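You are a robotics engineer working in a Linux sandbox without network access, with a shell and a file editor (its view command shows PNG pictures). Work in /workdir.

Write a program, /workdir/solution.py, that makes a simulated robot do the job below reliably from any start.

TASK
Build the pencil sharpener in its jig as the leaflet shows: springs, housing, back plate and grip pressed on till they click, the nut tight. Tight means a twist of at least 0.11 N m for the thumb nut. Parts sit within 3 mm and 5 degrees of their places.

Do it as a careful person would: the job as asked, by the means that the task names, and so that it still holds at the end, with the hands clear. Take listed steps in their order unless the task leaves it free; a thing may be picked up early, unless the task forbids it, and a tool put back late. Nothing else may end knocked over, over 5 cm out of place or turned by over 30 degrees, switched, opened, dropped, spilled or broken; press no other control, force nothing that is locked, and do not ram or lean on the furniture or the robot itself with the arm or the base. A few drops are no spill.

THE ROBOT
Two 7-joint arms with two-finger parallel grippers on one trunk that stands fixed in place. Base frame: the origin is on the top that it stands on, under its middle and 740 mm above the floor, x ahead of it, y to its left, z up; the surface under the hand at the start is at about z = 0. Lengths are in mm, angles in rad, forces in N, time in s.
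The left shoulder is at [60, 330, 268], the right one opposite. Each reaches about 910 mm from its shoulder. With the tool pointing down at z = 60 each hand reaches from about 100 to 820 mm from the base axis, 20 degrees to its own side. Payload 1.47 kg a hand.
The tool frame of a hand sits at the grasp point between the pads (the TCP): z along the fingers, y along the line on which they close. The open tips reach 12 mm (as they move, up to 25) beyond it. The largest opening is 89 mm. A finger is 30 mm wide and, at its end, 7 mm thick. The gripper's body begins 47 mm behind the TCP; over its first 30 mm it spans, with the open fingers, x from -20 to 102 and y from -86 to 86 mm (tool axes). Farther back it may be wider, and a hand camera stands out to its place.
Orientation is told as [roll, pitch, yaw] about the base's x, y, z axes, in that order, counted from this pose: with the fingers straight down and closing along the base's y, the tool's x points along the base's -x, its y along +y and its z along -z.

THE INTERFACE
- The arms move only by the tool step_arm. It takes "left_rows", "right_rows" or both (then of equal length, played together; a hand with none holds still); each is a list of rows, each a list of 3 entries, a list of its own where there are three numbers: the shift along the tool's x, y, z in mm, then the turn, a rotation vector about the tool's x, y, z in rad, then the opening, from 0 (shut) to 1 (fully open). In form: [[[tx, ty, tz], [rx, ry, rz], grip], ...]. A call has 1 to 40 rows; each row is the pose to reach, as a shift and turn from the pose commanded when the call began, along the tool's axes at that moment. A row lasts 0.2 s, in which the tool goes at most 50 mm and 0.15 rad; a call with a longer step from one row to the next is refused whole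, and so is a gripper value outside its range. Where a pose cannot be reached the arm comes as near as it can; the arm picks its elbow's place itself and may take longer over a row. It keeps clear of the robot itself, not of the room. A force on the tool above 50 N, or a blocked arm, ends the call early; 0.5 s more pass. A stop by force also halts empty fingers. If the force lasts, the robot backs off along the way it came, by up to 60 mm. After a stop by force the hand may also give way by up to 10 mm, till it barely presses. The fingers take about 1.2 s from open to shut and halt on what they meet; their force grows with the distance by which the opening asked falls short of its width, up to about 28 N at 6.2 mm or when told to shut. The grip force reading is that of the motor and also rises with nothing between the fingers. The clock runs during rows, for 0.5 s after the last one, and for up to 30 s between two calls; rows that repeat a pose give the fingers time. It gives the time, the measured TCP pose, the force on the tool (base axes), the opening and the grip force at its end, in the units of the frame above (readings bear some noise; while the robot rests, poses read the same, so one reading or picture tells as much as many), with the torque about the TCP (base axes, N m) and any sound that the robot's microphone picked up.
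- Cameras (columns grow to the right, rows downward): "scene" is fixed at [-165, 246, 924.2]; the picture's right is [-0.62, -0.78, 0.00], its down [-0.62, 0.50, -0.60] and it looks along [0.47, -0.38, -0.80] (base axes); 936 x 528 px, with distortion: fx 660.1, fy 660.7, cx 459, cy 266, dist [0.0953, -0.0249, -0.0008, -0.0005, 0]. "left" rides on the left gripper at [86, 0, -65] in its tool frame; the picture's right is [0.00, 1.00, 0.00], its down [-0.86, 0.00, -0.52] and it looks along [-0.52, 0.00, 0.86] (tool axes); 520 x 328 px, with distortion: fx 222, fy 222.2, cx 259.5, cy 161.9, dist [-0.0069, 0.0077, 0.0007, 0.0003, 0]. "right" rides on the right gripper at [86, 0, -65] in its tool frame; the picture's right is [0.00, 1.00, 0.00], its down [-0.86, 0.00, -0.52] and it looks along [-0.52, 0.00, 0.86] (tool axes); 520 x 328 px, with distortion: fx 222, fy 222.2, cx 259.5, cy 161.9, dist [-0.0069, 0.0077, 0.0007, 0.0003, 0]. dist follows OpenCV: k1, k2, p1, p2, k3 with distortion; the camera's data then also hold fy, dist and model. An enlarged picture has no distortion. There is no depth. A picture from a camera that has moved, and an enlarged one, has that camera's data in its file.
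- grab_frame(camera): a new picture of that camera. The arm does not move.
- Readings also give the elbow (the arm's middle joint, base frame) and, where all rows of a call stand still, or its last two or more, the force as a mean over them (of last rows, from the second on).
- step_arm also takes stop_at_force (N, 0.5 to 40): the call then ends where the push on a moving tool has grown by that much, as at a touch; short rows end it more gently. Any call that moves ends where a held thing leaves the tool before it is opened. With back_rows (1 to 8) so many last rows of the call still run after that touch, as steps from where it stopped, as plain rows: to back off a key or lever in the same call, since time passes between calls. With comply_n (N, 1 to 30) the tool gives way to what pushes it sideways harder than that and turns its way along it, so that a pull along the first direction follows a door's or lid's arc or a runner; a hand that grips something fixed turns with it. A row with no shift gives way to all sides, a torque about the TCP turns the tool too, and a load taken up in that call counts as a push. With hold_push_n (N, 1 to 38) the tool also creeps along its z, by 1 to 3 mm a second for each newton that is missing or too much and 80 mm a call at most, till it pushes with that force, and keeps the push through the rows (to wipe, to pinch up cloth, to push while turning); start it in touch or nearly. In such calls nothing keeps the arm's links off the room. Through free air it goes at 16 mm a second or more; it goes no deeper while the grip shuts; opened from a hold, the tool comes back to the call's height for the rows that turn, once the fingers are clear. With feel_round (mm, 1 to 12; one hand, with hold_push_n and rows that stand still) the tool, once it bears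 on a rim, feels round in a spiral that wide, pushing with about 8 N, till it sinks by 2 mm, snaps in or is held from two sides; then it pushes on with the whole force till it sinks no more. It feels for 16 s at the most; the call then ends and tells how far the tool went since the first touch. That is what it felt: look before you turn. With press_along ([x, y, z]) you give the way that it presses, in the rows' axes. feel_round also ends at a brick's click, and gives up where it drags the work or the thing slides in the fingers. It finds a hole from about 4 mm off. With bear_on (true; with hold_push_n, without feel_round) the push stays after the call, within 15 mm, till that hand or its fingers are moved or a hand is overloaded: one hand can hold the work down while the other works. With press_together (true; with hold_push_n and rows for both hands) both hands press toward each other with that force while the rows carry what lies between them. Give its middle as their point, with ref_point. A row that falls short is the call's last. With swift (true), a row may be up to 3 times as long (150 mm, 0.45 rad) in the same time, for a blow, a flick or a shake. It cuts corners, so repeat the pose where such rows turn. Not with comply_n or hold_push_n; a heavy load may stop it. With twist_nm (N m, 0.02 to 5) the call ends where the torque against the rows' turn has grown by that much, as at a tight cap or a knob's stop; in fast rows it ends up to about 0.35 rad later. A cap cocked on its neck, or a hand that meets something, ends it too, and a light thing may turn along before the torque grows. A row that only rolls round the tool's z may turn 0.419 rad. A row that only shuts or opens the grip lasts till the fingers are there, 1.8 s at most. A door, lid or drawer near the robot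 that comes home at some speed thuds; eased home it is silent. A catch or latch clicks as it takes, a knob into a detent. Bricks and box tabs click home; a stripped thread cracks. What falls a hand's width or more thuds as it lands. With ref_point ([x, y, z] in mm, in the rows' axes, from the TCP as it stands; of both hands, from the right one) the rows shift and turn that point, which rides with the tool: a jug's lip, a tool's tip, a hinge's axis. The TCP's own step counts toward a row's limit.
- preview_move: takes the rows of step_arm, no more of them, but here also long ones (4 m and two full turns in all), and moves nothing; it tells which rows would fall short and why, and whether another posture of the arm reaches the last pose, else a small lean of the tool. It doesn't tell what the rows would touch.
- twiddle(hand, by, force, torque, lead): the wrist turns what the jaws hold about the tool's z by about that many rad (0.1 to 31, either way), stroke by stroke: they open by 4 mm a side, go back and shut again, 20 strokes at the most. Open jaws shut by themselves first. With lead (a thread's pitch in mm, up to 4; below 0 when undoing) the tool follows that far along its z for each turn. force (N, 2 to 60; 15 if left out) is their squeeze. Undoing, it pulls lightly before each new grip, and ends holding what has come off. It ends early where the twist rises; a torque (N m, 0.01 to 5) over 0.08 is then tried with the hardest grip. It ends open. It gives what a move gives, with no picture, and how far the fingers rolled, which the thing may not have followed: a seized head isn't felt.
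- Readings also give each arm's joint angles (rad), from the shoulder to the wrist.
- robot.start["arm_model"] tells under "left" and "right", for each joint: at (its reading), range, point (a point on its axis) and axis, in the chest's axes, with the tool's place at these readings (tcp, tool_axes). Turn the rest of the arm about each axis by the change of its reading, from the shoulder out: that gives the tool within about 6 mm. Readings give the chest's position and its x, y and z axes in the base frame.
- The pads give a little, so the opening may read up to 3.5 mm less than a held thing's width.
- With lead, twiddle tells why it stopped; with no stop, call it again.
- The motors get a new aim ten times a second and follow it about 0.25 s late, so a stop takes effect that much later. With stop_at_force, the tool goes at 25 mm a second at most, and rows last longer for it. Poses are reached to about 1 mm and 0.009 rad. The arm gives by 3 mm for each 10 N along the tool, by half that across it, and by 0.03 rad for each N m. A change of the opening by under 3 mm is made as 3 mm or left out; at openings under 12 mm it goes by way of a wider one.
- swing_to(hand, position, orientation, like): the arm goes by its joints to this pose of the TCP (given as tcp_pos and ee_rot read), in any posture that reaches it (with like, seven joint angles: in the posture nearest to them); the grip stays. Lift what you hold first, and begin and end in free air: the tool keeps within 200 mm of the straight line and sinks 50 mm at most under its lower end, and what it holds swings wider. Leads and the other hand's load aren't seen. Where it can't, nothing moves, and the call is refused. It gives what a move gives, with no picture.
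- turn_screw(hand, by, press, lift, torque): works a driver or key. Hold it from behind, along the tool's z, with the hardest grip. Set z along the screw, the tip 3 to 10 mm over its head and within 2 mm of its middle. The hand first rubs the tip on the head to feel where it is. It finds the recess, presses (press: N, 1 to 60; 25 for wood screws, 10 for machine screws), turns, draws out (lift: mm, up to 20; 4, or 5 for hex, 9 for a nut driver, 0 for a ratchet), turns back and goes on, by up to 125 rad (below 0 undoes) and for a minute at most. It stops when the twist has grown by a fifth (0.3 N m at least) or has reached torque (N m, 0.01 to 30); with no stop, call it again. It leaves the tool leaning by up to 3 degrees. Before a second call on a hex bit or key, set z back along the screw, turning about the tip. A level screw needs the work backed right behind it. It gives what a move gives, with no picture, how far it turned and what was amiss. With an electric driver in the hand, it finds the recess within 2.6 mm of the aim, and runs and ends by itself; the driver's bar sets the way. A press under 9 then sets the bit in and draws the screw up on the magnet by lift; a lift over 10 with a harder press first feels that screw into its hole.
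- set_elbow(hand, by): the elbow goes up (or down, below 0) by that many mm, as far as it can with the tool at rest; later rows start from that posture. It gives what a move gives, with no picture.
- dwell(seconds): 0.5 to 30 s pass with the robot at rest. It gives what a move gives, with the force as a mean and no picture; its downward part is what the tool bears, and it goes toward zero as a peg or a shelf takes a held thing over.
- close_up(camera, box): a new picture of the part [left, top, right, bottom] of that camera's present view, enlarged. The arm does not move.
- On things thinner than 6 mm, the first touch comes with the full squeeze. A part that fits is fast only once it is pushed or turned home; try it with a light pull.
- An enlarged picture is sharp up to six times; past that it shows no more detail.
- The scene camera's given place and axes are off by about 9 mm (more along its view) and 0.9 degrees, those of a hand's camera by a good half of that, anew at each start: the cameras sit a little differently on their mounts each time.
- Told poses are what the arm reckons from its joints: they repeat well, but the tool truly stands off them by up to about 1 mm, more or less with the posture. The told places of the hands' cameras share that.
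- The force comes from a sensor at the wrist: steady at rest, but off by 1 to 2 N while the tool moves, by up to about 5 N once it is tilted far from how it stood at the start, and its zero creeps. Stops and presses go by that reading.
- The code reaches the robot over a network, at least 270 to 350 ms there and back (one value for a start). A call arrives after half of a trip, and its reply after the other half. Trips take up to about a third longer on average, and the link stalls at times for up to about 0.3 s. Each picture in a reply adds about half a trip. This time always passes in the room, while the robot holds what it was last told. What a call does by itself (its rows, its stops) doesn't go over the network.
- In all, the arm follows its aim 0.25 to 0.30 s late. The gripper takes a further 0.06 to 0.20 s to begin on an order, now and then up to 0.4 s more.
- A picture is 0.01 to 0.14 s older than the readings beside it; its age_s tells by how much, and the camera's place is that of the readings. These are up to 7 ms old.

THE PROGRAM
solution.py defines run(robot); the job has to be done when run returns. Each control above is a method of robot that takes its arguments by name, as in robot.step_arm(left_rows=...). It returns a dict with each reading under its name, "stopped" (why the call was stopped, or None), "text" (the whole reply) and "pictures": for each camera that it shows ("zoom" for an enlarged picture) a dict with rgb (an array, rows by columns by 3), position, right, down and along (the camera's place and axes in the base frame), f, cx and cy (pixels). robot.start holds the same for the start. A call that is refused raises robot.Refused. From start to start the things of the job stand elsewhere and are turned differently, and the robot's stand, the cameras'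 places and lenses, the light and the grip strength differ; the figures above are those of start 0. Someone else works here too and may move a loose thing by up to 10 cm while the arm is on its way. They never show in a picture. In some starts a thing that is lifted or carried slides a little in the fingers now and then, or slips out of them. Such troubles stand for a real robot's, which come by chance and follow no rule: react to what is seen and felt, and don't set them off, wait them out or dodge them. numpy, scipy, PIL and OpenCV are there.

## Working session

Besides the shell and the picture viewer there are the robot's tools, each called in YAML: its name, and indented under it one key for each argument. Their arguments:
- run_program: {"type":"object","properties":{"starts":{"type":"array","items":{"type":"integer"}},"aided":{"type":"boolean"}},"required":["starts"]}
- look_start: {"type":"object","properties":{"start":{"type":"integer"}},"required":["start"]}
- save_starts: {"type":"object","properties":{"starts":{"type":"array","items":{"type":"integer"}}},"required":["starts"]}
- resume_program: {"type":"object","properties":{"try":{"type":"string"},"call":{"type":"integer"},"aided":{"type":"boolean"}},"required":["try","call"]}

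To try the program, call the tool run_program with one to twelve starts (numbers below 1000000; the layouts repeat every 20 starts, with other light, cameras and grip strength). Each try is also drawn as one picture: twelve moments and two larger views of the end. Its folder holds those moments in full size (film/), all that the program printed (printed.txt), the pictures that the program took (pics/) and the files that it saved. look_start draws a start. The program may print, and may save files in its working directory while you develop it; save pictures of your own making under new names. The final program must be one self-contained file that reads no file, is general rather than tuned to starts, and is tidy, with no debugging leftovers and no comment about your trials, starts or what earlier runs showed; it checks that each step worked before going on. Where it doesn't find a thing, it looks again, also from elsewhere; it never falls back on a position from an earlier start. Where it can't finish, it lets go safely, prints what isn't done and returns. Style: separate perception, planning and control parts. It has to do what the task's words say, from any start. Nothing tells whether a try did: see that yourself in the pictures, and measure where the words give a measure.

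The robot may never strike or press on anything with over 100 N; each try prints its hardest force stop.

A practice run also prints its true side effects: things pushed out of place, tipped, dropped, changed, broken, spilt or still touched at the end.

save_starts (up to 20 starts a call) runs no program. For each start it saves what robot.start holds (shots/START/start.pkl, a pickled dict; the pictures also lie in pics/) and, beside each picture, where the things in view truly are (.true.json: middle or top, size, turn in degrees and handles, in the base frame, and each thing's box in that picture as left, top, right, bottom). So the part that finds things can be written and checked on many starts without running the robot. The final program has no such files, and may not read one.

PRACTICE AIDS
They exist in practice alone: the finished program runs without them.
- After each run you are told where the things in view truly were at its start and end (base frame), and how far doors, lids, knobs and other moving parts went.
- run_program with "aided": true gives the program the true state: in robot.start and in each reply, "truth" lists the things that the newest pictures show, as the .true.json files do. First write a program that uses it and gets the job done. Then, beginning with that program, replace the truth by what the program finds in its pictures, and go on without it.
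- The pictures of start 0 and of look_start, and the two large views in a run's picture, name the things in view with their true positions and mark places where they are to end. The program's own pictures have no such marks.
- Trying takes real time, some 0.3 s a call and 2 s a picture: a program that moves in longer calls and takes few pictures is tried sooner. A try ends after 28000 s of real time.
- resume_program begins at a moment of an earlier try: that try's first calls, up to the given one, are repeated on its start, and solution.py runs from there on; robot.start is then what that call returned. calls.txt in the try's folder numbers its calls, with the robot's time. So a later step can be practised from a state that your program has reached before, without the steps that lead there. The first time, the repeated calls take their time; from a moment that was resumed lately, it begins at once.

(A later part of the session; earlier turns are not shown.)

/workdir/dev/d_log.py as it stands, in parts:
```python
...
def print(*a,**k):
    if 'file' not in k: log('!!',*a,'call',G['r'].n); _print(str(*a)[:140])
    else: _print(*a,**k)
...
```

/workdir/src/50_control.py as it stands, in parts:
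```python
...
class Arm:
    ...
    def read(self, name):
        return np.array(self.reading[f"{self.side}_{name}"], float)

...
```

run_program:
  starts: [1012,1013,1014,1015,1016,1017,1018,1019,1020,1021,1022,1023]

```text
start 1012: the program ran to its end; ended at 1344 s after 791 calls; force stops 0; side effects: none; picture: runs/062_start1012/film.png
truly, at the start (base frame, mm): chuck middle [95.0, -82.0, 23.0], turned -69.0 degrees; front plate middle [197.0, 123.0, 29.0], turned -73.0 degrees; bush middle [102.0, -201.0, 7.0], turned -123.0 degrees; spindle middle [299.0, -312.0, 44.0], turned -95.0 degrees; fluted roller middle [294.0, -363.0, 26.0], turned -95.0 degrees; ring gear middle [148.0, -403.0, 4.0], turned -55.0 degrees; clear drawer middle [189.0, -55.0, 27.0], turned -88.0 degrees; collar middle [135.0, -285.0, 4.0], turned -92.0 degrees; crank middle [208.0, -493.0, 12.0], turned -87.0 degrees; feed spring middle [290.0, -408.0, 27.0], turned -95.0 degrees; feed spring middle [286.0, -453.0, 27.0], turned -95.0 degrees; housing middle [297.0, 240.0, 26.0], turned -121.0 degrees; back plate middle [320.0, -42.0, 6.0], turned 11.0 degrees; thumb nut middle [73.0, -432.0, 7.0], turned -121.0 degrees; crank grip middle [159.0, -502.0, 13.0], turned -58.0 degrees; leaflet middle [489.0, -76.0, 133.0], turned -95.0 degrees
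truly, at the end (base frame, mm): chuck middle [255.0, -170.0, 33.0], turned -90.0 degrees; front plate middle [220.0, -170.0, 52.0], turned -90.0 degrees; spindle middle [243.0, -170.0, 77.0], turned 179.0 degrees; collar middle [246.0, -170.0, 95.0], turned 55.0 degrees; crank middle [224.0, -170.0, 112.0], turned 179.0 degrees; housing middle [220.0, -170.0, 57.0], turned -90.0 degrees; back plate middle [220.0, -170.0, 86.0], turned -91.0 degrees; thumb nut middle [245.0, -170.0, 115.0], turned 178.0 degrees; crank grip middle [199.0, -170.0, 120.0], turned 2.0 degrees; leaflet middle [489.0, -76.0, 133.0], turned -95.0 degrees; pegged block middle [292.0, -378.0, 12.0], turned -95.0 degrees
The sharpener is built.

start 1013: the program ran to its end; ended at 1181 s after 660 calls; force stops 0; side effects: none; picture: runs/062_start1013/film.png
truly, at the start (base frame, mm): chuck middle [140.0, -126.0, 23.0], turned -68.0 degrees; front plate middle [363.0, 146.0, 29.0], turned -90.0 degrees; bush middle [344.0, -243.0, 7.0], turned -99.0 degrees; spindle middle [335.0, -341.0, 44.0], turned -59.0 degrees; fluted roller middle [362.0, -385.0, 26.0], turned -59.0 degrees; ring gear middle [229.0, -421.0, 4.0], turned -30.0 degrees; clear drawer middle [238.0, -43.0, 27.0], turned -96.0 degrees; collar middle [201.0, -338.0, 4.0], turned -74.0 degrees; crank middle [121.0, -447.0, 12.0], turned -124.0 degrees; feed spring middle [385.0, -424.0, 27.0], turned -59.0 degrees; feed spring middle [408.0, -462.0, 27.0], turned -59.0 degrees; housing middle [280.0, 249.0, 26.0], turned -110.0 degrees; back plate middle [374.0, 14.0, 6.0], turned -23.0 degrees; thumb nut middle [143.0, -521.0, 7.0], turned -71.0 degrees; crank grip middle [357.0, -573.0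, 13.0], turned -91.0 degrees; leaflet middle [580.0, -42.0, 133.0], turned -80.0 degrees
truly, at the end (base frame, mm): chuck middle [304.0, -170.0, 33.0], turned -90.0 degrees; front plate middle [270.0, -170.0, 52.0], turned -90.0 degrees; bush middle [297.0, -170.0, 38.0], turned -128.0 degrees; spindle middle [293.0, -170.0, 77.0], turned -178.0 degrees; fluted roller middle [287.0, -171.0, 64.0], turned -53.0 degrees; collar middle [296.0, -170.0, 95.0], turned -61.0 degrees; crank middle [274.0, -170.0, 111.0], turned -180.0 degrees; feed spring middle [312.0, -153.0, 46.0], turned -88.0 degrees; housing middle [270.0, -170.0, 57.0], turned -90.0 degrees; back plate middle [270.0, -170.0, 86.0], turned -91.0 degrees; thumb nut middle [295.0, -170.0, 115.0], turned -154.0 degrees; crank grip middle [249.0, -170.0, 119.0], turned -51.0 degrees; leaflet middle [580.0, -42.0, 133.0], turned -80.0 degrees; pegged block middle [369.0, -398.0, 12.0], turned -59.0 degrees
Setback in 'fit the collar': the collar isn't where it was.
The sharpener is built.

start 1014: the program ran to its end; ended at 1343 s after 749 calls; force stops 0; side effects: none; picture: runs/062_start1014/film.png
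truly, at the start (base frame, mm): chuck middle [129.0, -24.0, 23.0], turned -82.0 degrees; front plate middle [129.0, 113.0, 29.0], turned -96.0 degrees; bush middle [154.0, -90.0, 7.0], turned -122.0 degrees; spindle middle [322.0, -275.0, 44.0], turned -76.0 degrees; fluted roller middle [334.0, -325.0, 26.0], turned -76.0 degrees; ring gear middle [118.0, -207.0, 4.0], turned -47.0 degrees; clear drawer middle [208.0, -4.0, 27.0], turned -102.0 degrees; collar middle [231.0, -319.0, 4.0], turned -68.0 degrees; feed spring middle [344.0, -369.0, 27.0], turned -76.0 degrees; feed spring middle [355.0, -413.0, 27.0], turned -76.0 degrees; housing middle [268.0, 279.0, 26.0], turned -92.0 degrees; back plate middle [304.0, 64.0, 6.0], turned -12.0 degrees; thumb nut middle [244.0, -503.0, 7.0], turned -128.0 degrees; crank grip middle [426.0, -454.0, 13.0], turned -118.0 degrees; leaflet middle [528.0, -58.0, 133.0], turned -98.0 degrees; pegged block middle [337.0, -340.0, 12.0], turned -76.0 degrees
truly, at the end (base frame, mm): chuck middle [305.0, -120.0, 33.0], turned -90.0 degrees; front plate middle [271.0, -120.0, 52.0], turned -90.0 degrees; spindle middle [293.0, -120.0, 77.0], turned -179.0 degrees; fluted roller middle [286.0, -121.0, 64.0], turned -44.0 degrees; collar middle [296.0, -120.0, 95.0], turned -37.0 degrees; crank middle [274.0, -121.0, 112.0], turned -179.0 degrees; feed spring middle [313.0, -104.0, 46.0], turned -113.0 degrees; feed spring middle [280.0, -136.0, 46.0], turned -113.0 degrees; housing middle [271.0, -120.0, 57.0], turned -90.0 degrees; back plate middle [271.0, -120.0, 86.0], turned -90.0 degrees; thumb nut middle [295.0, -120.0, 115.0], turned 155.0 degrees; crank grip middle [249.0, -121.0, 120.0], turned -118.0 degrees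; leaflet middle [528.0, -58.0, 133.0], turned -98.0 degrees; pegged block middle [337.0, -340.0, 12.0], turned -76.0 degrees
Setback in 'fit the ring gear': the part slipped out of the fingers.
Setback in 'fit the back plate': the back plate has slid in the fingers.
Setback in 'fit the grip': the grip isn't where it was.
The sharpener is built.

start 1015: the program ran to its end; ended at 1264 s after 707 calls; force stops 0; side effects: none; picture: runs/062_start1015/film.png
truly, at the start (base frame, mm): chuck middle [134.0, -144.0, 23.0], turned -78.0 degrees; front plate middle [150.0, 137.0, 29.0], turned -73.0 degrees; bush middle [182.0, -279.0, 7.0], turned -95.0 degrees; spindle middle [350.0, -305.0, 44.0], turned -93.0 degrees; fluted roller middle [348.0, -357.0, 26.0], turned -93.0 degrees; ring gear middle [215.0, -413.0, 4.0], turned -30.0 degrees; clear drawer middle [139.0, -38.0, 27.0], turned -105.0 degrees; collar middle [145.0, -241.0, 4.0], turned -78.0 degrees; crank middle [282.0, -451.0, 12.0], turned -89.0 degrees; feed spring middle [346.0, -402.0, 27.0], turned -93.0 degrees; feed spring middle [343.0, -447.0, 27.0], turned -93.0 degrees; housing middle [385.0, 238.0, 26.0], turned -55.0 degrees; back plate middle [343.0, -22.0, 6.0], turned -11.0 degrees; thumb nut middle [149.0, -507.0, 7.0], turned -103.0 degrees; crank grip middle [400.0, -526.0, 13.0], turned -94.0 degrees; leaflet middle [541.0, -63.0, 133.0], turned -81.0 degrees
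truly, at the end (base frame, mm): chuck middle [305.0, -170.0, 33.0], turned -90.0 degrees; front plate middle [271.0, -170.0, 52.0], turned -90.0 degrees; spindle middle [293.0, -170.0, 77.0], turned -179.0 degrees; fluted roller middle [286.0, -170.0, 64.0], turned -83.0 degrees; collar middle [296.0, -170.0, 95.0], turned -158.0 degrees; crank middle [274.0, -170.0, 111.0], turned 180.0 degrees; housing middle [271.0, -170.0, 57.0], turned -90.0 degrees; back plate middle [271.0, -170.0, 86.0], turned -90.0 degrees; thumb nut middle [295.0, -170.0, 115.0], turned -158.0 degrees; crank grip middle [249.0, -170.0, 119.0], turned -66.0 degrees; leaflet middle [541.0, -63.0, 133.0], turned -81.0 degrees; pegged block middle [346.0, -372.0, 12.0], turned -93.0 degrees
Setback in 'fit the bush': the part slipped out of the fingers.
The sharpener is built.

start 1016: the program ran to its end; ended at 1509 s after 839 calls; force stops 0; side effects: none; picture: runs/062_start1016/film.png
truly, at the start (base frame, mm): chuck middle [123.0, -51.0, 23.0], turned -91.0 degrees; front plate middle [201.0, 112.0, 29.0], turned -98.0 degrees; bush middle [131.0, -281.0, 7.0], turned -92.0 degrees; spindle middle [301.0, -321.0, 44.0], turned -67.0 degrees; fluted roller middle [321.0, -369.0, 26.0], turned -67.0 degrees; ring gear middle [182.0, -389.0, 4.0], turned -69.0 degrees; clear drawer middle [223.0, -64.0, 27.0], turned -96.0 degrees; collar middle [230.0, -309.0, 4.0], turned -112.0 degrees; crank middle [76.0, -482.0, 12.0], turned -71.0 degrees; feed spring middle [339.0, -410.0, 27.0], turned -67.0 degrees; feed spring middle [356.0, -452.0, 27.0], turned -67.0 degrees; housing middle [218.0, 226.0, 26.0], turned -110.0 degrees; back plate middle [307.0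, -37.0, 6.0], turned -16.0 degrees; thumb nut middle [245.0, -581.0, 7.0], turned -75.0 degrees; crank grip middle [298.0, -527.0, 13.0], turned -114.0 degrees; leaflet middle [534.0, -263.0, 133.0], turned -87.0 degrees
truly, at the end (base frame, mm): chuck middle [255.0, -170.0, 33.0], turned -90.0 degrees; front plate middle [221.0, -170.0, 52.0], turned -90.0 degrees; spindle middle [244.0, -170.0, 77.0], turned -179.0 degrees; collar middle [247.0, -169.0, 95.0], turned -173.0 degrees; crank middle [226.0, -170.0, 112.0], turned 179.0 degrees; housing middle [221.0, -170.0, 57.0], turned -90.0 degrees; back plate middle [221.0, -170.0, 86.0], turned -90.0 degrees; thumb nut middle [247.0, -170.0, 114.0], turned -120.0 degrees; crank grip middle [201.0, -169.0, 120.0], turned -75.0 degrees; leaflet middle [534.0, -263.0, 133.0], turned -87.0 degrees; pegged block middle [327.0, -382.0, 12.0], turned -67.0 degrees
Setback in 'fit the chuck': the chuck isn't where it was.
The sharpener is built.

start 1017: the program ran to its end; ended at 1300 s after 717 calls; force stops 0; side effects: none; picture: runs/062_start1017/film.png
truly, at the start (base frame, mm): chuck middle [221.0, 2.0, 23.0], turned -105.0 degrees; front plate middle [291.0, 199.0, 29.0], turned -75.0 degrees; bush middle [174.0, -197.0, 7.0], turned -102.0 degrees; spindle middle [313.0, -257.0, 44.0], turned -86.0 degrees; fluted roller middle [317.0, -308.0, 26.0], turned -86.0 degrees; ring gear middle [209.0, -356.0, 4.0], turned -34.0 degrees; clear drawer middle [139.0, 50.0, 27.0], turned -115.0 degrees; collar middle [228.0, -292.0, 4.0], turned -85.0 degrees; crank middle [113.0, -412.0, 12.0], turned -87.0 degrees; feed spring middle [320.0, -353.0, 27.0], turned -86.0 degrees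; feed spring middle [323.0, -398.0, 27.0], turned -86.0 degrees; housing middle [120.0, 167.0, 26.0], turned -69.0 degrees; back plate middle [337.0, 26.0, 6.0], turned -7.0 degrees; thumb nut middle [198.0, -522.0, 7.0], turned -111.0 degrees; crank grip middle [176.0, -456.0, 13.0], turned -81.0 degrees; leaflet middle [545.0, -204.0, 133.0], turned -107.0 degrees
truly, at the end (base frame, mm): chuck middle [304.0, -120.0, 33.0], turned -90.0 degrees; front plate middle [271.0, -120.0, 52.0], turned -90.0 degrees; spindle middle [293.0, -120.0, 77.0], turned -175.0 degrees; collar middle [296.0, -120.0, 95.0], turned -66.0 degrees; crank middle [274.0, -120.0, 111.0], turned -179.0 degrees; housing middle [271.0, -120.0, 57.0], turned -90.0 degrees; back plate middle [271.0, -120.0, 86.0], turned -90.0 degrees; thumb nut middle [295.0, -120.0, 115.0], turned 180.0 degrees; crank grip middle [249.0, -121.0, 119.0], turned -36.0 degrees; leaflet middle [545.0, -204.0, 133.0], turned -107.0 degrees; pegged block middle [317.0, -323.0, 12.0], turned -86.0 degrees
Setback in 'fit the crank': the crank isn't where it was.
The sharpener is built.

start 1018: the program ran to its end; ended at 1555 s after 896 calls; force stops 0; side effects: none; picture: runs/062_start1018/film.png
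truly, at the start (base frame, mm): chuck middle [117.0, -83.0, 23.0], turned -83.0 degrees; front plate middle [169.0, 103.0, 29.0], turned -83.0 degrees; bush middle [94.0, -225.0, 7.0], turned -86.0 degrees; spindle middle [269.0, -304.0, 44.0], turned -85.0 degrees; fluted roller middle [274.0, -355.0, 26.0], turned -85.0 degrees; ring gear middle [166.0, -389.0, 4.0], turned -96.0 degrees; clear drawer middle [113.0, -5.0, 27.0], turned -75.0 degrees; collar middle [151.0, -329.0, 4.0], turned -110.0 degrees; crank middle [175.0, -493.0, 12.0], turned -74.0 degrees; feed spring middle [278.0, -400.0, 27.0], turned -85.0 degrees; feed spring middle [283.0, -445.0, 27.0], turned -85.0 degrees; housing middle [156.0, 220.0, 26.0], turned -117.0 degrees; back plate middle [261.0, -33.0, 6.0], turned -8.0 degrees; thumb nut middle [187.0, -567.0, 7.0], turned -111.0 degrees; crank grip middle [369.0, -539.0, 13.0], turned -86.0 degrees; leaflet middle [462.0, -237.0, 133.0], turned -101.0 degrees
truly, at the end (base frame, mm): chuck middle [255.0, -170.0, 33.0], turned -90.0 degrees; front plate middle [221.0, -170.0, 52.0], turned -90.0 degrees; spindle middle [243.0, -170.0, 77.0], turned 180.0 degrees; fluted roller middle [236.0, -170.0, 64.0], turned -81.0 degrees; collar middle [246.0, -171.0, 95.0], turned 99.0 degrees; crank middle [224.0, -170.0, 112.0], turned 179.0 degrees; housing middle [221.0, -170.0, 57.0], turned -90.0 degrees; back plate middle [221.0, -170.0, 86.0], turned -90.0 degrees; thumb nut middle [245.0, -170.0, 115.0], turned -165.0 degrees; crank grip middle [200.0, -170.0, 120.0], turned -43.0 degrees; leaflet middle [462.0, -237.0, 133.0], turned -101.0 degrees; pegged block middle [276.0, -370.0, 12.0], turned -85.0 degrees
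Setback in 'fit the bush': the fingers met something beside the bush.
Setback in 'fit the housing': something is in the way of the housing.
Setback in 'fit the housing': the housing has slid in the fingers.
Setback in 'fit the crank': the crank has slid in the fingers.
The sharpener is built.

start 1019: the program ran to its end; ended at 1485 s after 786 calls; force stops 0; side effects: none; picture: runs/062_start1019/film.png
truly, at the start (base frame, mm): chuck middle [209.0, -3.0, 23.0], turned -89.0 degrees; front plate middle [226.0, 152.0, 29.0], turned -86.0 degrees; bush middle [264.0, -261.0, 7.0], turned -94.0 degrees; spindle middle [416.0, -287.0, 44.0], turned -108.0 degrees; fluted roller middle [400.0, -336.0, 26.0], turned -108.0 degrees; ring gear middle [292.0, -378.0, 4.0], turned -48.0 degrees; clear drawer middle [161.0, 74.0, 27.0], turned -79.0 degrees; collar middle [136.0, -237.0, 4.0], turned -102.0 degrees; crank middle [159.0, -326.0, 12.0], turned -73.0 degrees; feed spring middle [387.0, -378.0, 27.0], turned -108.0 degrees; feed spring middle [373.0, -421.0, 27.0], turned -108.0 degrees; housing middle [314.0, 252.0, 26.0], turned -84.0 degrees; back plate middle [344.0, 21.0, 6.0], turned 21.0 degrees; thumb nut middle [136.0, -413.0, 7.0], turned -83.0 degrees; crank grip middle [229.0, -465.0, 13.0], turned -127.0 degrees; leaflet middle [510.0, -20.0, 133.0], turned -90.0 degrees
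truly, at the end (base frame, mm): chuck middle [305.0, -120.0, 33.0], turned -90.0 degrees; front plate middle [271.0, -120.0, 52.0], turned -91.0 degrees; bush middle [297.0, -121.0, 38.0], turned -93.0 degrees; spindle middle [293.0, -121.0, 77.0], turned -179.0 degrees; fluted roller middle [286.0, -121.0, 64.0], turned -92.0 degrees; ring gear middle [296.0, -120.0, 75.0], turned -46.0 degrees; collar middle [296.0, -121.0, 95.0], turned 170.0 degrees; crank middle [274.0, -121.0, 111.0], turned 180.0 degrees; feed spring middle [313.0, -104.0, 46.0], turned -147.0 degrees; housing middle [271.0, -120.0, 57.0], turned -91.0 degrees; back plate middle [271.0, -120.0, 86.0], turned -91.0 degrees; thumb nut middle [295.0, -121.0, 115.0], turned 25.0 degrees; crank grip middle [249.0, -121.0, 119.0], turned -89.0 degrees; leaflet middle [510.0, -20.0, 133.0], turned -90.0 degrees; pegged block middle [396.0, -350.0, 12.0], turned -107.0 degrees
Setback in 'fit the thumb nut': the part slipped out of the fingers.
Setback in 'fit the thumb nut': the part slipped out of the fingers.
The sharpener is built.

start 1020: the program ran to its end; ended at 1247 s after 668 calls; force stops 0; side effects: none; picture: runs/062_start1020/film.png
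truly, at the start (base frame, mm): chuck middle [200.0, -7.0, 23.0], turned -58.0 degrees; front plate middle [379.0, 164.0, 29.0], turned -106.0 degrees; bush middle [273.0, -282.0, 7.0], turned -95.0 degrees; spindle middle [336.0, -254.0, 44.0], turned -87.0 degrees; fluted roller middle [339.0, -306.0, 26.0], turned -87.0 degrees; ring gear middle [260.0, -343.0, 4.0], turned -83.0 degrees; clear drawer middle [203.0, 78.0, 27.0], turned -80.0 degrees; collar middle [144.0, -174.0, 4.0], turned -107.0 degrees; crank middle [219.0, -442.0, 12.0], turned -128.0 degrees; feed spring middle [341.0, -351.0, 27.0], turned -87.0 degrees; feed spring middle [343.0, -396.0, 27.0], turned -87.0 degrees; back plate middle [314.0, 9.0, 6.0], turned -16.0 degrees; thumb nut middle [127.0, -483.0, 7.0], turned -94.0 degrees; crank grip middle [378.0, -509.0, 13.0], turned -99.0 degrees; leaflet middle [540.0, -252.0, 133.0], turned -76.0 degrees
truly, at the end (base frame, mm): chuck middle [305.0, -120.0, 33.0], turned -90.0 degrees; front plate middle [271.0, -120.0, 52.0], turned -90.0 degrees; spindle middle [293.0, -120.0, 77.0], turned 180.0 degrees; collar middle [296.0, -120.0, 95.0], turned 174.0 degrees; crank middle [274.0, -120.0, 111.0], turned 180.0 degrees; housing middle [271.0, -120.0, 57.0], turned -90.0 degrees; back plate middle [271.0, -120.0, 86.0], turned -90.0 degrees; thumb nut middle [295.0, -120.0, 115.0], turned 174.0 degrees; crank grip middle [249.0, -120.0, 119.0], turned -71.0 degrees; leaflet middle [540.0, -252.0, 133.0], turned -76.0 degrees; pegged block middle [339.0, -321.0, 12.0], turned -87.0 degrees
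Setback in 'fit the ring gear': the fingers met something beside the ring gear.
The sharpener is built.

start 1021: the program ran to its end; ended at 1380 s after 764 calls; force stops 0; side effects: none; picture: runs/062_start1021/film.png
truly, at the start (base frame, mm): chuck middle [134.0, -44.0, 23.0], turned -127.0 degrees; front plate middle [280.0, 174.0, 29.0], turned -70.0 degrees; bush middle [162.0, -162.0, 7.0], turned -114.0 degrees; spindle middle [386.0, -283.0, 44.0], turned -98.0 degrees; fluted roller middle [379.0, -334.0, 26.0], turned -98.0 degrees; ring gear middle [131.0, -224.0, 4.0], turned -78.0 degrees; clear drawer middle [129.0, 44.0, 27.0], turned -103.0 degrees; collar middle [215.0, -284.0, 4.0], turned -74.0 degrees; crank middle [256.0, -438.0, 12.0], turned -128.0 degrees; feed spring middle [373.0, -378.0, 27.0], turned -98.0 degrees; feed spring middle [367.0, -423.0, 27.0], turned -98.0 degrees; back plate middle [305.0, 37.0, 6.0], turned -14.0 degrees; thumb nut middle [181.0, -415.0, 7.0], turned -99.0 degrees; crank grip middle [290.0, -355.0, 13.0], turned -85.0 degrees; leaflet middle [586.0, -147.0, 133.0], turned -81.0 degrees; pegged block middle [377.0, -349.0, 12.0], turned -98.0 degrees
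truly, at the end (base frame, mm): chuck middle [305.0, -120.0, 33.0], turned -90.0 degrees; front plate middle [270.0, -120.0, 52.0], turned -91.0 degrees; spindle middle [293.0, -121.0, 77.0], turned -176.0 degrees; collar middle [296.0, -120.0, 95.0], turned -119.0 degrees; crank middle [274.0, -120.0, 112.0], turned 180.0 degrees; housing middle [270.0, -120.0, 57.0], turned -91.0 degrees; back plate middle [270.0, -120.0, 86.0], turned -91.0 degrees; thumb nut middle [295.0, -120.0, 115.0], turned 171.0 degrees; crank grip middle [249.0, -120.0, 120.0], turned -78.0 degrees; leaflet middle [586.0, -147.0, 133.0], turned -81.0 degrees; pegged block middle [377.0, -349.0, 12.0], turned -98.0 degrees
Setback in 'fit the chuck': the chuck isn't where it was.
Setback in 'fit the collar': the fingers met something beside the collar.
Setback in 'fit the collar': the part slipped out of the fingers.
The sharpener is built.

start 1022: the program ran to its end; ended at 1775 s after 993 calls; force stops 0; side effects: none; picture: runs/062_start1022/film.png
truly, at the start (base frame, mm): chuck middle [138.0, -131.0, 23.0], turned -71.0 degrees; front plate middle [144.0, 110.0, 29.0], turned -92.0 degrees; spindle middle [317.0, -342.0, 44.0], turned -83.0 degrees; fluted roller middle [323.0, -393.0, 26.0], turned -83.0 degrees; ring gear middle [216.0, -411.0, 4.0], turned -48.0 degrees; clear drawer middle [125.0, -54.0, 27.0], turned -68.0 degrees; collar middle [232.0, -295.0, 4.0], turned -122.0 degrees; crank middle [134.0, -427.0, 12.0], turned -70.0 degrees; feed spring middle [329.0, -437.0, 27.0], turned -83.0 degrees; feed spring middle [334.0, -482.0, 27.0], turned -83.0 degrees; housing middle [348.0, 213.0, 26.0], turned -78.0 degrees; back plate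 middle [313.0, -18.0, 6.0], turned 1.0 degrees; thumb nut middle [223.0, -570.0, 7.0], turned -74.0 degrees; crank grip middle [260.0, -486.0, 13.0], turned -81.0 degrees; leaflet middle [521.0, -139.0, 133.0], turned -89.0 degrees; pegged block middle [325.0, -408.0, 12.0], turned -83.0 degrees
truly, at the end (base frame, mm): chuck middle [304.0, -170.0, 33.0], turned -90.0 degrees; front plate middle [270.0, -170.0, 52.0], turned -90.0 degrees; spindle middle [293.0, -171.0, 77.0], turned -177.0 degrees; collar middle [296.0, -171.0, 95.0], turned 148.0 degrees; crank middle [274.0, -171.0, 111.0], turned -179.0 degrees; housing middle [270.0, -170.0, 57.0], turned -90.0 degrees; back plate middle [270.0, -170.0, 86.0], turned -90.0 degrees; thumb nut middle [295.0, -171.0, 115.0], turned 108.0 degrees; crank grip middle [249.0, -171.0, 120.0], turned -43.0 degrees; leaflet middle [521.0, -139.0, 133.0], turned -89.0 degrees; pegged block middle [325.0, -408.0, 12.0], turned -83.0 degrees
Setback in 'fit the chuck': the part slipped out of the fingers.
Setback in 'fit the thumb nut': the part slipped out of the fingers.
Setback in 'fit the thumb nut': the thumb nut catches on something.
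Setback in 'fit the thumb nut': the thumb nut isn't in its seat.
Setback in 'fit the thumb nut': the part slipped out of the fingers.
The sharpener is built.

start 1023: the program ran to its end; ended at 1642 s after 908 calls; force stops 0; side effects: none; picture: runs/062_start1023/film.png
truly, at the start (base frame, mm): chuck middle [252.0, 318.0, 23.0], turned -142.0 degrees; front plate middle [505.0, 284.0, 29.0], turned -137.0 degrees; bush middle [144.0, 262.0, 7.0], turned -142.0 degrees; spindle middle [192.0, -9.0, 44.0], turned -122.0 degrees; fluted roller middle [164.0, -53.0, 26.0], turned -122.0 degrees; ring gear middle [48.0, 163.0, 4.0], turned -94.0 degrees; clear drawer middle [296.0, 243.0, 27.0], turned -98.0 degrees; collar middle [166.0, 62.0, 4.0], turned -124.0 degrees; crank middle [-35.0, 91.0, 12.0], turned -103.0 degrees; feed spring middle [140.0, -91.0, 27.0], turned -122.0 degrees; feed spring middle [116.0, -129.0, 27.0], turned -122.0 degrees; housing middle [520.0, 411.0, 26.0], turned -150.0 degrees; back plate middle [413.0, 197.0, 6.0], turned -11.0 degrees; thumb nut middle [-90.0, -119.0, 7.0], turned -143.0 degrees; crank grip middle [13.0, -145.0, 13.0], turned -169.0 degrees; leaflet middle [535.0, 36.0, 133.0], turned -142.0 degrees
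truly, at the end (base frame, mm): chuck middle [272.0, 124.0, 33.0], turned -135.0 degrees; front plate middle [248.0, 149.0, 52.0], turned -134.0 degrees; spindle middle [263.0, 133.0, 77.0], turned 137.0 degrees; clear drawer middle [227.0, 169.0, 50.0], turned -135.0 degrees; collar middle [266.0, 130.0, 95.0], turned 84.0 degrees; crank middle [250.0, 146.0, 111.0], turned 136.0 degrees; housing middle [248.0, 149.0, 57.0], turned -135.0 degrees; back plate middle [248.0, 149.0, 86.0], turned -135.0 degrees; thumb nut middle [265.0, 131.0, 115.0], turned -101.0 degrees; crank grip middle [232.0, 163.0, 119.0], turned 91.0 degrees; leaflet middle [535.0, 36.0, 133.0], turned -142.0 degrees; pegged block middle [156.0, -66.0, 12.0], turned -122.0 degrees
Setback in 'fit the ring gear': the ring gear isn't where it was.
The sharpener is built.
```

```bash
cd /workdir; ls runs/062_start1017 runs/062_start1017/film | head -40; grep -n "^def spindle_shape" -A11 src/15_parts.py; grep -n "^def crank_shape" -A14 src/15_parts.py
```

```text
runs/062_start1017:
calls.txt
film
film.png
pics
printed.txt
solution.py

runs/062_start1017/film:
00_0s.png
01_38s.png
02_96s.png
03_135s.png
04_210s.png
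05_298s.png
06_459s.png
07_632s.png
08_781s.png
09_917s.png
10_1133s.png
11_1300s.png
82:def spindle_shape():
83-    shape = Shape(0.5)
84-    shape.cylinder(0, 0, 3.5, 2, 10, "steel")
85-    shape.cylinder(0, 0, 8, 10, 15, "steel")
86-    shape.box(6.5, 14.8, -4.5, 4.5, 10.5, 14.3, "steel")
87-    shape.pin(ROLLER_ORBIT, 0, 2, 14.3, 40, "steel", 1.2)
88-    shape.cylinder(0, 0, 4, 15, 65, "steel")
89-    shape.box(-2.8, 2.8, -2.8, 2.8, 65, 71, "steel", weight=2, foot=1)
90-    shape.pin(0, 0, 2.5, 72, 84, "steel", 1.5, taper=1)
91-    return shape
92-
93-
129:def crank_shape():
130-    shape = Shape(0.6)
131-    taper = np.arcsin((9 - 6) / CRANK_LENGTH)
132-    ends = [(0, 9, -np.pi / 2 - taper, np.pi + 2 * taper), (-CRANK_LENGTH, 6, np.pi / 2 + taper, np.pi - 2 * taper)]
133-    outline = [(x + r * np.cos(a), r * np.sin(a)) for x, r, start, sweep in ends for a in start + np.linspace(0, sweep, 12)]
134-    shape.solid(np.array(outline), 0, 8, "steel", [rectangle(-3.2, 3.2, -3.2, 3.2)])
135-    for z in (0, 8):
136-        for x, r, start, sweep in ends:
137-            shape.arc(x, 0, z, r, start, sweep)
138-        shape.line((*outline[11], z), (*outline[12], z), (0, 1, 0.5))
139-        shape.line((*outline[23], z), (*outline[0], z), (0, -1, 0.5))
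140-    for x, r, _, _ in ends:
141-        shape.flanks(x, 0, r, 0, 8)
142-    shape.rim(-3.2, 3.2, -3.2, 3.2, 8, side=-1, weight=2.5)
143-    shape.pin(-CRANK_LENGTH, 0, 2.5, 8, 24, "steel", 1.5)
```

View /workdir/runs/062_start1017/film.png

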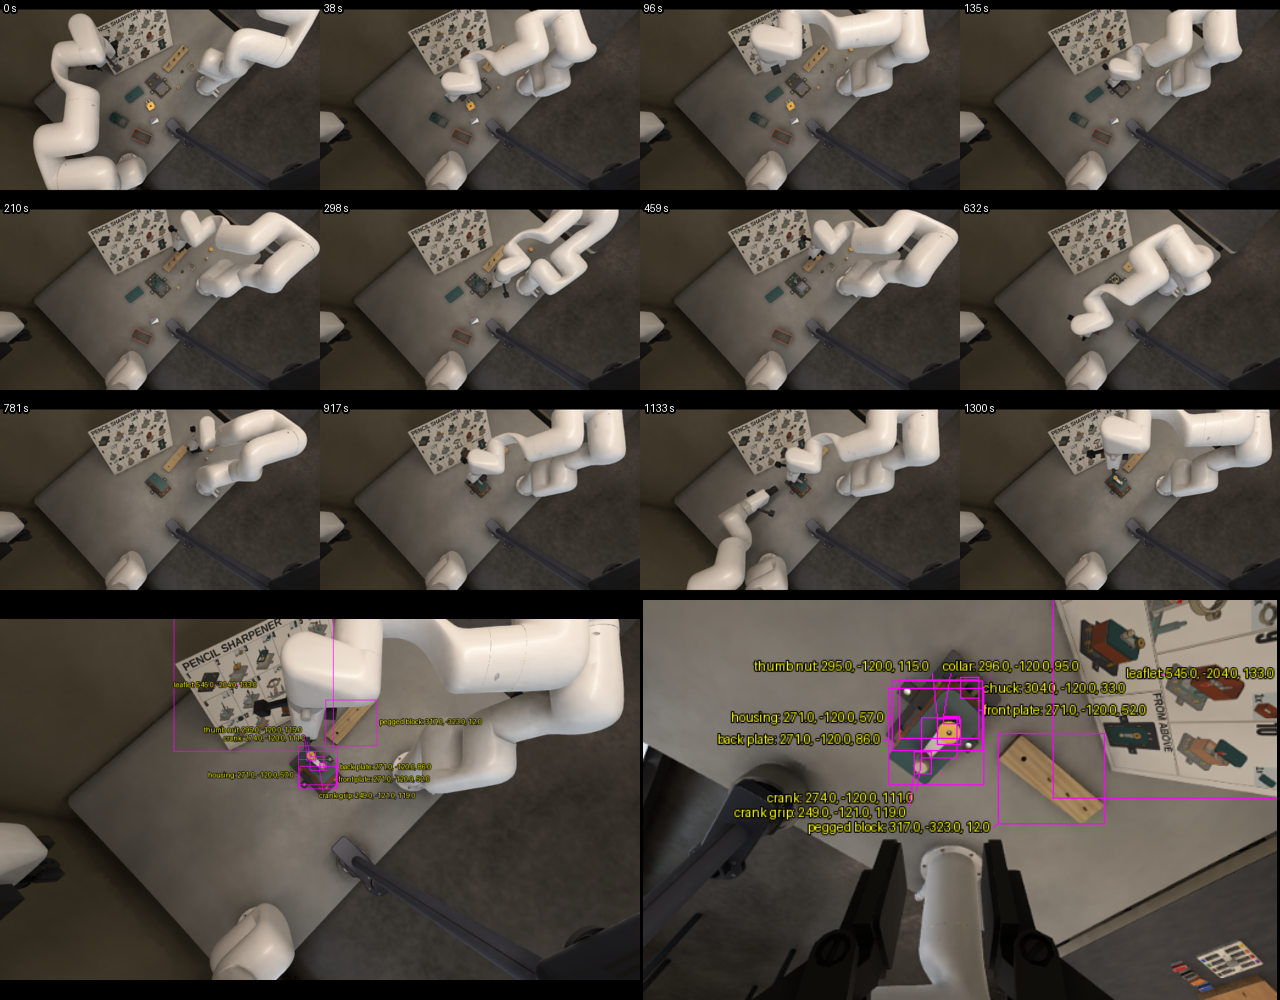

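```bash
cd /workdir; grep -h "^   truth" runs/061_start2*/log.txt | tail -2 | cut -c1-700; grep -n "truth',\[" dev/d_log.py | cut -c1-300
```

```text
   truth [('spindle', [264.0, 132.0, 77.0], 133.0, 0), ('crank', [-35.0, 91.0, 12.0], -103.0, 0), ('thumb nut', [-90.0, -119.0, 7.0], -143.0, 0)] jig yaw -44.9
   truth [('spindle', [263.0, 133.0, 77.0], 134.0, 0), ('crank', [-35.0, 91.0, 12.0], -103.0, 0), ('thumb nut', [-90.0, -119.0, 7.0], -143.0, 0)] jig yaw -45.1
20:            s.t=rep.get('time_s',s.t); s.truth=rep.get('truth',[]); s.pics+=k=='close_up'
94:        r.close_up(camera='right',box=[100,20,420,222]); log('   truth',[(t['name'],t['centre'],t['yaw'],t.get('tilt')) for t in r.truth if t['name'] in('crank','spindle','thumb nut')],'jig yaw',round(np.degrees(yaw_of(s.world.frame)),1))
```

```bash
cd /workdir; python - <<'EOF'
import glob,re,ast,numpy as np
w=lambda a:(a+180)%360-180
for f in sorted(glob.glob('runs/0[456]*/log.txt')):
    L=open(f).read().split('\n'); step=None; out=[]
    for l in L:
        if l.startswith('== '): step=l[3:l.index(' call')]
        if l.startswith('   truth ['):
            try:
                d={t[0]:t for t in ast.literal_eval(l[9:l.index('] jig')+1])}; j=float(l.split('jig yaw')[1])
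            except Exception: continue
            if 'crank' in d and 'spindle' in d and d['crank'][1][2]>100:
                out.append(f"{step.split()[0][:3]}{step.split()[-1][:2]}:{w(d['spindle'][2]-d['crank'][2]):+.0f}" + (f"(c{w(d['crank'][2]-j-180):+.0f})" if step.startswith('take') else ''))
    if out and 'tak' in out[-1]: print(f[5:-8],' '.join(out))
EOF
```

```text
(no output)
```

```bash
cd /workdir; sed -n 88,100p dev/d_log.py | cut -c1-260; grep -h "^   truth\|^== " runs/061_start243/log.txt | tail -14 | cut -c1-220
```

```text
after(Arm,'twiddle',lambda s,r,*a:f"{s.reading['text'].split('fingers rolled')[-1][:90]!r}")
_persist=Job.persist
def persist(s,name,step):
    r=G['r']; log('==',name,'call',r.n,'t',r.t,'real',round(time.time()-T0),'cpu',round(time.process_time()),'pics',r.pics)
    _persist(s,name,step)
    if G['aided'] and name.split()[0] in('run','tighten','turn'):
        r.close_up(camera='right',box=[100,20,420,222]); log('   truth',[(t['name'],t['centre'],t['yaw'],t.get('tilt')) for t in r.truth if t['name'] in('crank','spindle','thumb nut')],'jig yaw',round(np.degrees(yaw_of(s.world.frame)),1))
    r.dwell(seconds=.5)
    S=dict(W=wstate(s.world),n=r.n,start=r.start,left=len(s.todo)-1,arm=s.arm.side,arms={a.side:{k:getattr(a,k) for k in('reading','aim','grip','mount','calibrated')} for a in(s.builder,s.helper)})
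    pickle.dump(S,open('st_%.1f.pkl'%r.t,'wb')); log('== saved after',name,'call',r.n)
Job.persist=persist
_print=print
def print(*a,**k):
== tighten the nut call 811 t 1511.4 real 1904 cpu 175 pics 204
   truth [('spindle', [267.0, 134.0, 77.0], 70.0, 0), ('crank', [273.0, 151.0, 112.0], 68.0, 0), ('thumb nut', [266.0, 131.0, 114.0], 35.0, 0)] jig yaw -45.2
== saved after tighten the nut call 838
== turn the crank to its place call 838 t 1586.7 real 1991 cpu 179 pics 209
   truth [('spindle', [263.0, 133.0, 77.0], 138.0, 1), ('crank', [250.0, 146.0, 112.0], 136.0, 1), ('thumb nut', [265.0, 131.0, 114.0], 103.0, 1)] jig yaw -45.2
== saved after turn the crank to its place call 847
== fit the grip call 847 t 1605.8 real 2009 cpu 180 pics 212
== saved after fit the grip call 910
== turn the crank to its place call 910 t 1716.3 real 2115 cpu 190 pics 225
   truth [('spindle', [263.0, 133.0, 77.0], 137.0, 2), ('crank', [250.0, 147.0, 111.0], 135.0, 2), ('thumb nut', [265.0, 132.0, 115.0], 102.0, 2)] jig yaw -45.5
== saved after turn the crank to its place call 917
== take the hands away call 917 t 1731.7 real 2128 cpu 191 pics 227
== saved after take the hands away call 920
== end call 920 t 1738.4 real 2132 cpu 191 pics 227
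```

```bash
cd /workdir; python - <<'EOF'
import glob,re,ast,numpy as np
w=lambda a:(a+180)%360-180
for f in sorted(glob.glob('runs/0[456]*/log.txt')):
    L=open(f).read().split('\n'); step=None; out=[]; last=None
    for l in L:
        if l.startswith('== ') and 'saved' not in l: step=l[3:l.index(' call')]
        if l.startswith('   truth ['):
            try:
                d={t[0]:t for t in ast.literal_eval(l[9:l.index('] jig')+1])}; j=float(l.split('jig yaw')[1])
            except Exception as e: continue
            if 'crank' in d and 'spindle' in d and d['crank'][1][2]>100:
                out.append(f"{step.split()[0][:3]}:{w(d['spindle'][2]-d['crank'][2]):+.0f}"); last=w(d['crank'][2]-j-180),w(d['spindle'][2]-j-180)
    if len(out)>=3: print(f[5:-8],' '.join(out),'end crank %+.0f spindle %+.0f'%last)
EOF
```

```text
042_start14 run:-3 tig:-3 tur:-3 tur:-3 end crank +1 spindle -2
042_start7 run:+2 tig:+1 tur:+0 tur:+1 end crank -0 spindle +0
042_start8 run:+1 tig:+0 tur:+1 tur:+0 end crank +0 spindle +0
042_start9 run:-1 tig:-1 tur:+0 tur:-1 end crank -0 spindle -1
043_start16 run:+1 tig:+1 tur:+1 tur:+1 end crank -1 spindle +0
044_start101 run:+2 tig:+2 tur:+2 tur:+2 end crank +1 spindle +3
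044_start102 run:+2 tig:+1 tur:+2 tur:+2 end crank -1 spindle +1
044_start112 run:-1 tig:-1 tur:-1 tur:-2 end crank +0 spindle -2
044_start113 run:-1 tig:-1 tur:-1 tur:-2 end crank +2 spindle -0
045_start100 run:+3 tig:+3 tur:+2 tur:+2 end crank +0 spindle +2
045_start104 run:+0 tig:+0 tur:+0 tur:+0 end crank -0 spindle -0
045_start105 run:+3 tig:+3 tur:+3 tur:+3 end crank +0 spindle +3
045_start110 run:+2 tig:+1 tur:+2 tur:+2 end crank -0 spindle +2
045_start111 run:-1 tig:-1 tur:-2 tur:-2 end crank +1 spindle -1
045_start115 run:+0 tig:+0 tur:+0 tur:+0 end crank -0 spindle -0
045_start116 run:+0 tig:+0 tur:+0 tur:+0 end crank -0 spindle -0
045_start117 run:+2 tig:+2 tur:+2 tur:+2 end crank -0 spindle +2
045_start118 run:+0 tig:+0 tur:-1 tur:-1 end crank +0 spindle -1
045_start119 run:+2 tig:+2 tur:+1 tur:+2 end crank -1 spindle +1
045_start126 run:+1 tig:+2 tur:+2 tur:+1 end crank -0 spindle +1
046_start109 run:+1 tig:+0 tur:+1 tur:+1 end crank -1 spindle -0
046_start122 run:-178 tig:-179 tur:-179 tur:-179 end crank +0 spindle -179
046_start123 run:+4 tig:+3 tur:+4 end crank -1 spindle +3
046_start124 run:+1 tig:+1 tur:+1 tur:+1 end crank -1 spindle +0
046_start136 run:+0 tig:+0 tur:+0 tur:+0 end crank -0 spindle -0
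046_start143 run:+2 tig:+2 tur:+2 end crank -0 spindle +2
047_start152 run:+1 tig:-10 tur:-10 tur:-10 end crank +0 spindle -10
047_start163 run:+2 tig:+2 tur:+2 tur:+1 end crank +1 spindle +2
047_start183 run:+1 tig:-9 tur:-10 tur:-9 end crank +0 spindle -9
049_start137 run:-1 tig:-1 tur:-1 tur:-1 end crank -1 spindle -2
049_start138 run:+2 tig:+1 tur:+1 tur:+1 end crank +0 spindle +1
049_start139 run:+1 tig:+2 tur:+2 tur:+1 end crank +0 spindle +1
049_start140 run:+1 tig:+2 tur:+2 tur:+2 end crank -0 spindle +2
049_start141 run:+1 tig:+1 tur:+0 tur:+1 end crank +0 spindle +2
049_start142 run:+1 tig:+2 tur:+1 tur:+2 end crank -0 spindle +2
049_start144 run:+0 tig:-1 tur:+0 tur:+0 end crank +0 spindle +0
049_start145 run:-1 tig:-1 tur:-1 tur:-2 end crank -0 spindle -2
049_start146 run:-1 tig:+0 tur:+0 tur:-1 end crank +1 spindle -0
049_start147 run:+0 tig:+0 tur:+0 tur:+1 end crank -1 spindle -0
049_start172 run:+2 tig:+2 tur:+2 tur:+2 end crank -1 spindle +1
054_start148 run:+3 tig:+3 tur:+2 tur:+2 end crank +0 spindle +2
054_start156 run:-1 tig:+0 tur:+0 tur:+0 end crank +0 spindle +0
054_start158 run:+3 tig:+3 tur:+2 tur:+2 end crank +1 spindle +3
054_start159 run:+4 tig:+4 tur:+4 tur:+4 end crank -0 spindle +4
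054_start223 run:-1 tig:-2 tur:-2 tur:-1 end crank +1 spindle +0
059_start174 run:+2 tig:+2 tur:+2 tur:+2 end crank +0 spindle +2
059_start175 run:+1 tig:+1 tur:+0 tur:+1 end crank +1 spindle +2
059_start176 run:+1 tig:+0 tur:+0 tur:+0 end crank +0 spindle +0
059_start177 run:+2 tig:-10 tur:-9 tur:-10 end crank +0 spindle -10
059_start178 run:+2 tig:+2 tur:+2 tur:+2 end crank +0 spindle +2
059_start179 run:+1 tig:+1 tur:+0 tur:+1 end crank +0 spindle +1
059_start180 run:+0 tig:+0 tur:+0 tur:+0 end crank -1 spindle -1
059_start181 run:+2 tig:+2 tur:+1 tur:+2 end crank +0 spindle +2
059_start182 run:+3 tig:+3 tur:+2 tur:+2 end crank -0 spindle +2
059_start184 run:+2 tig:+2 tur:+2 tur:+2 end crank -0 spindle +2
059_start185 run:+2 tig:+1 tur:+2 tur:+1 end crank +0 spindle +1
059_start186 run:+2 tig:+2 tur:+1 tur:+1 end crank -0 spindle +1
061_start192 run:+2 tig:+1 tur:+1 tur:+1 end crank +1 spindle +2
061_start193 run:+2 tig:+2 tur:+2 tur:+2 end crank +1 spindle +3
061_start194 run:+3 tig:+3 tur:+3 end crank +0 spindle +3
061_start195 run:+3 tig:+2 tur:+2 tur:+3 end crank -1 spindle +2
061_start196 run:-1 tig:-2 tur:-2 tur:-2 end crank +0 spindle -2
061_start197 run:+0 tig:+0 tur:+0 tur:+0 end crank -0 spindle -0
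061_start198 run:+0 tig:+0 tur:-1 tur:+0 end crank +1 spindle +1
061_start243 run:+3 tig:+2 tur:+2 tur:+2 end crank +0 spindle +2
```

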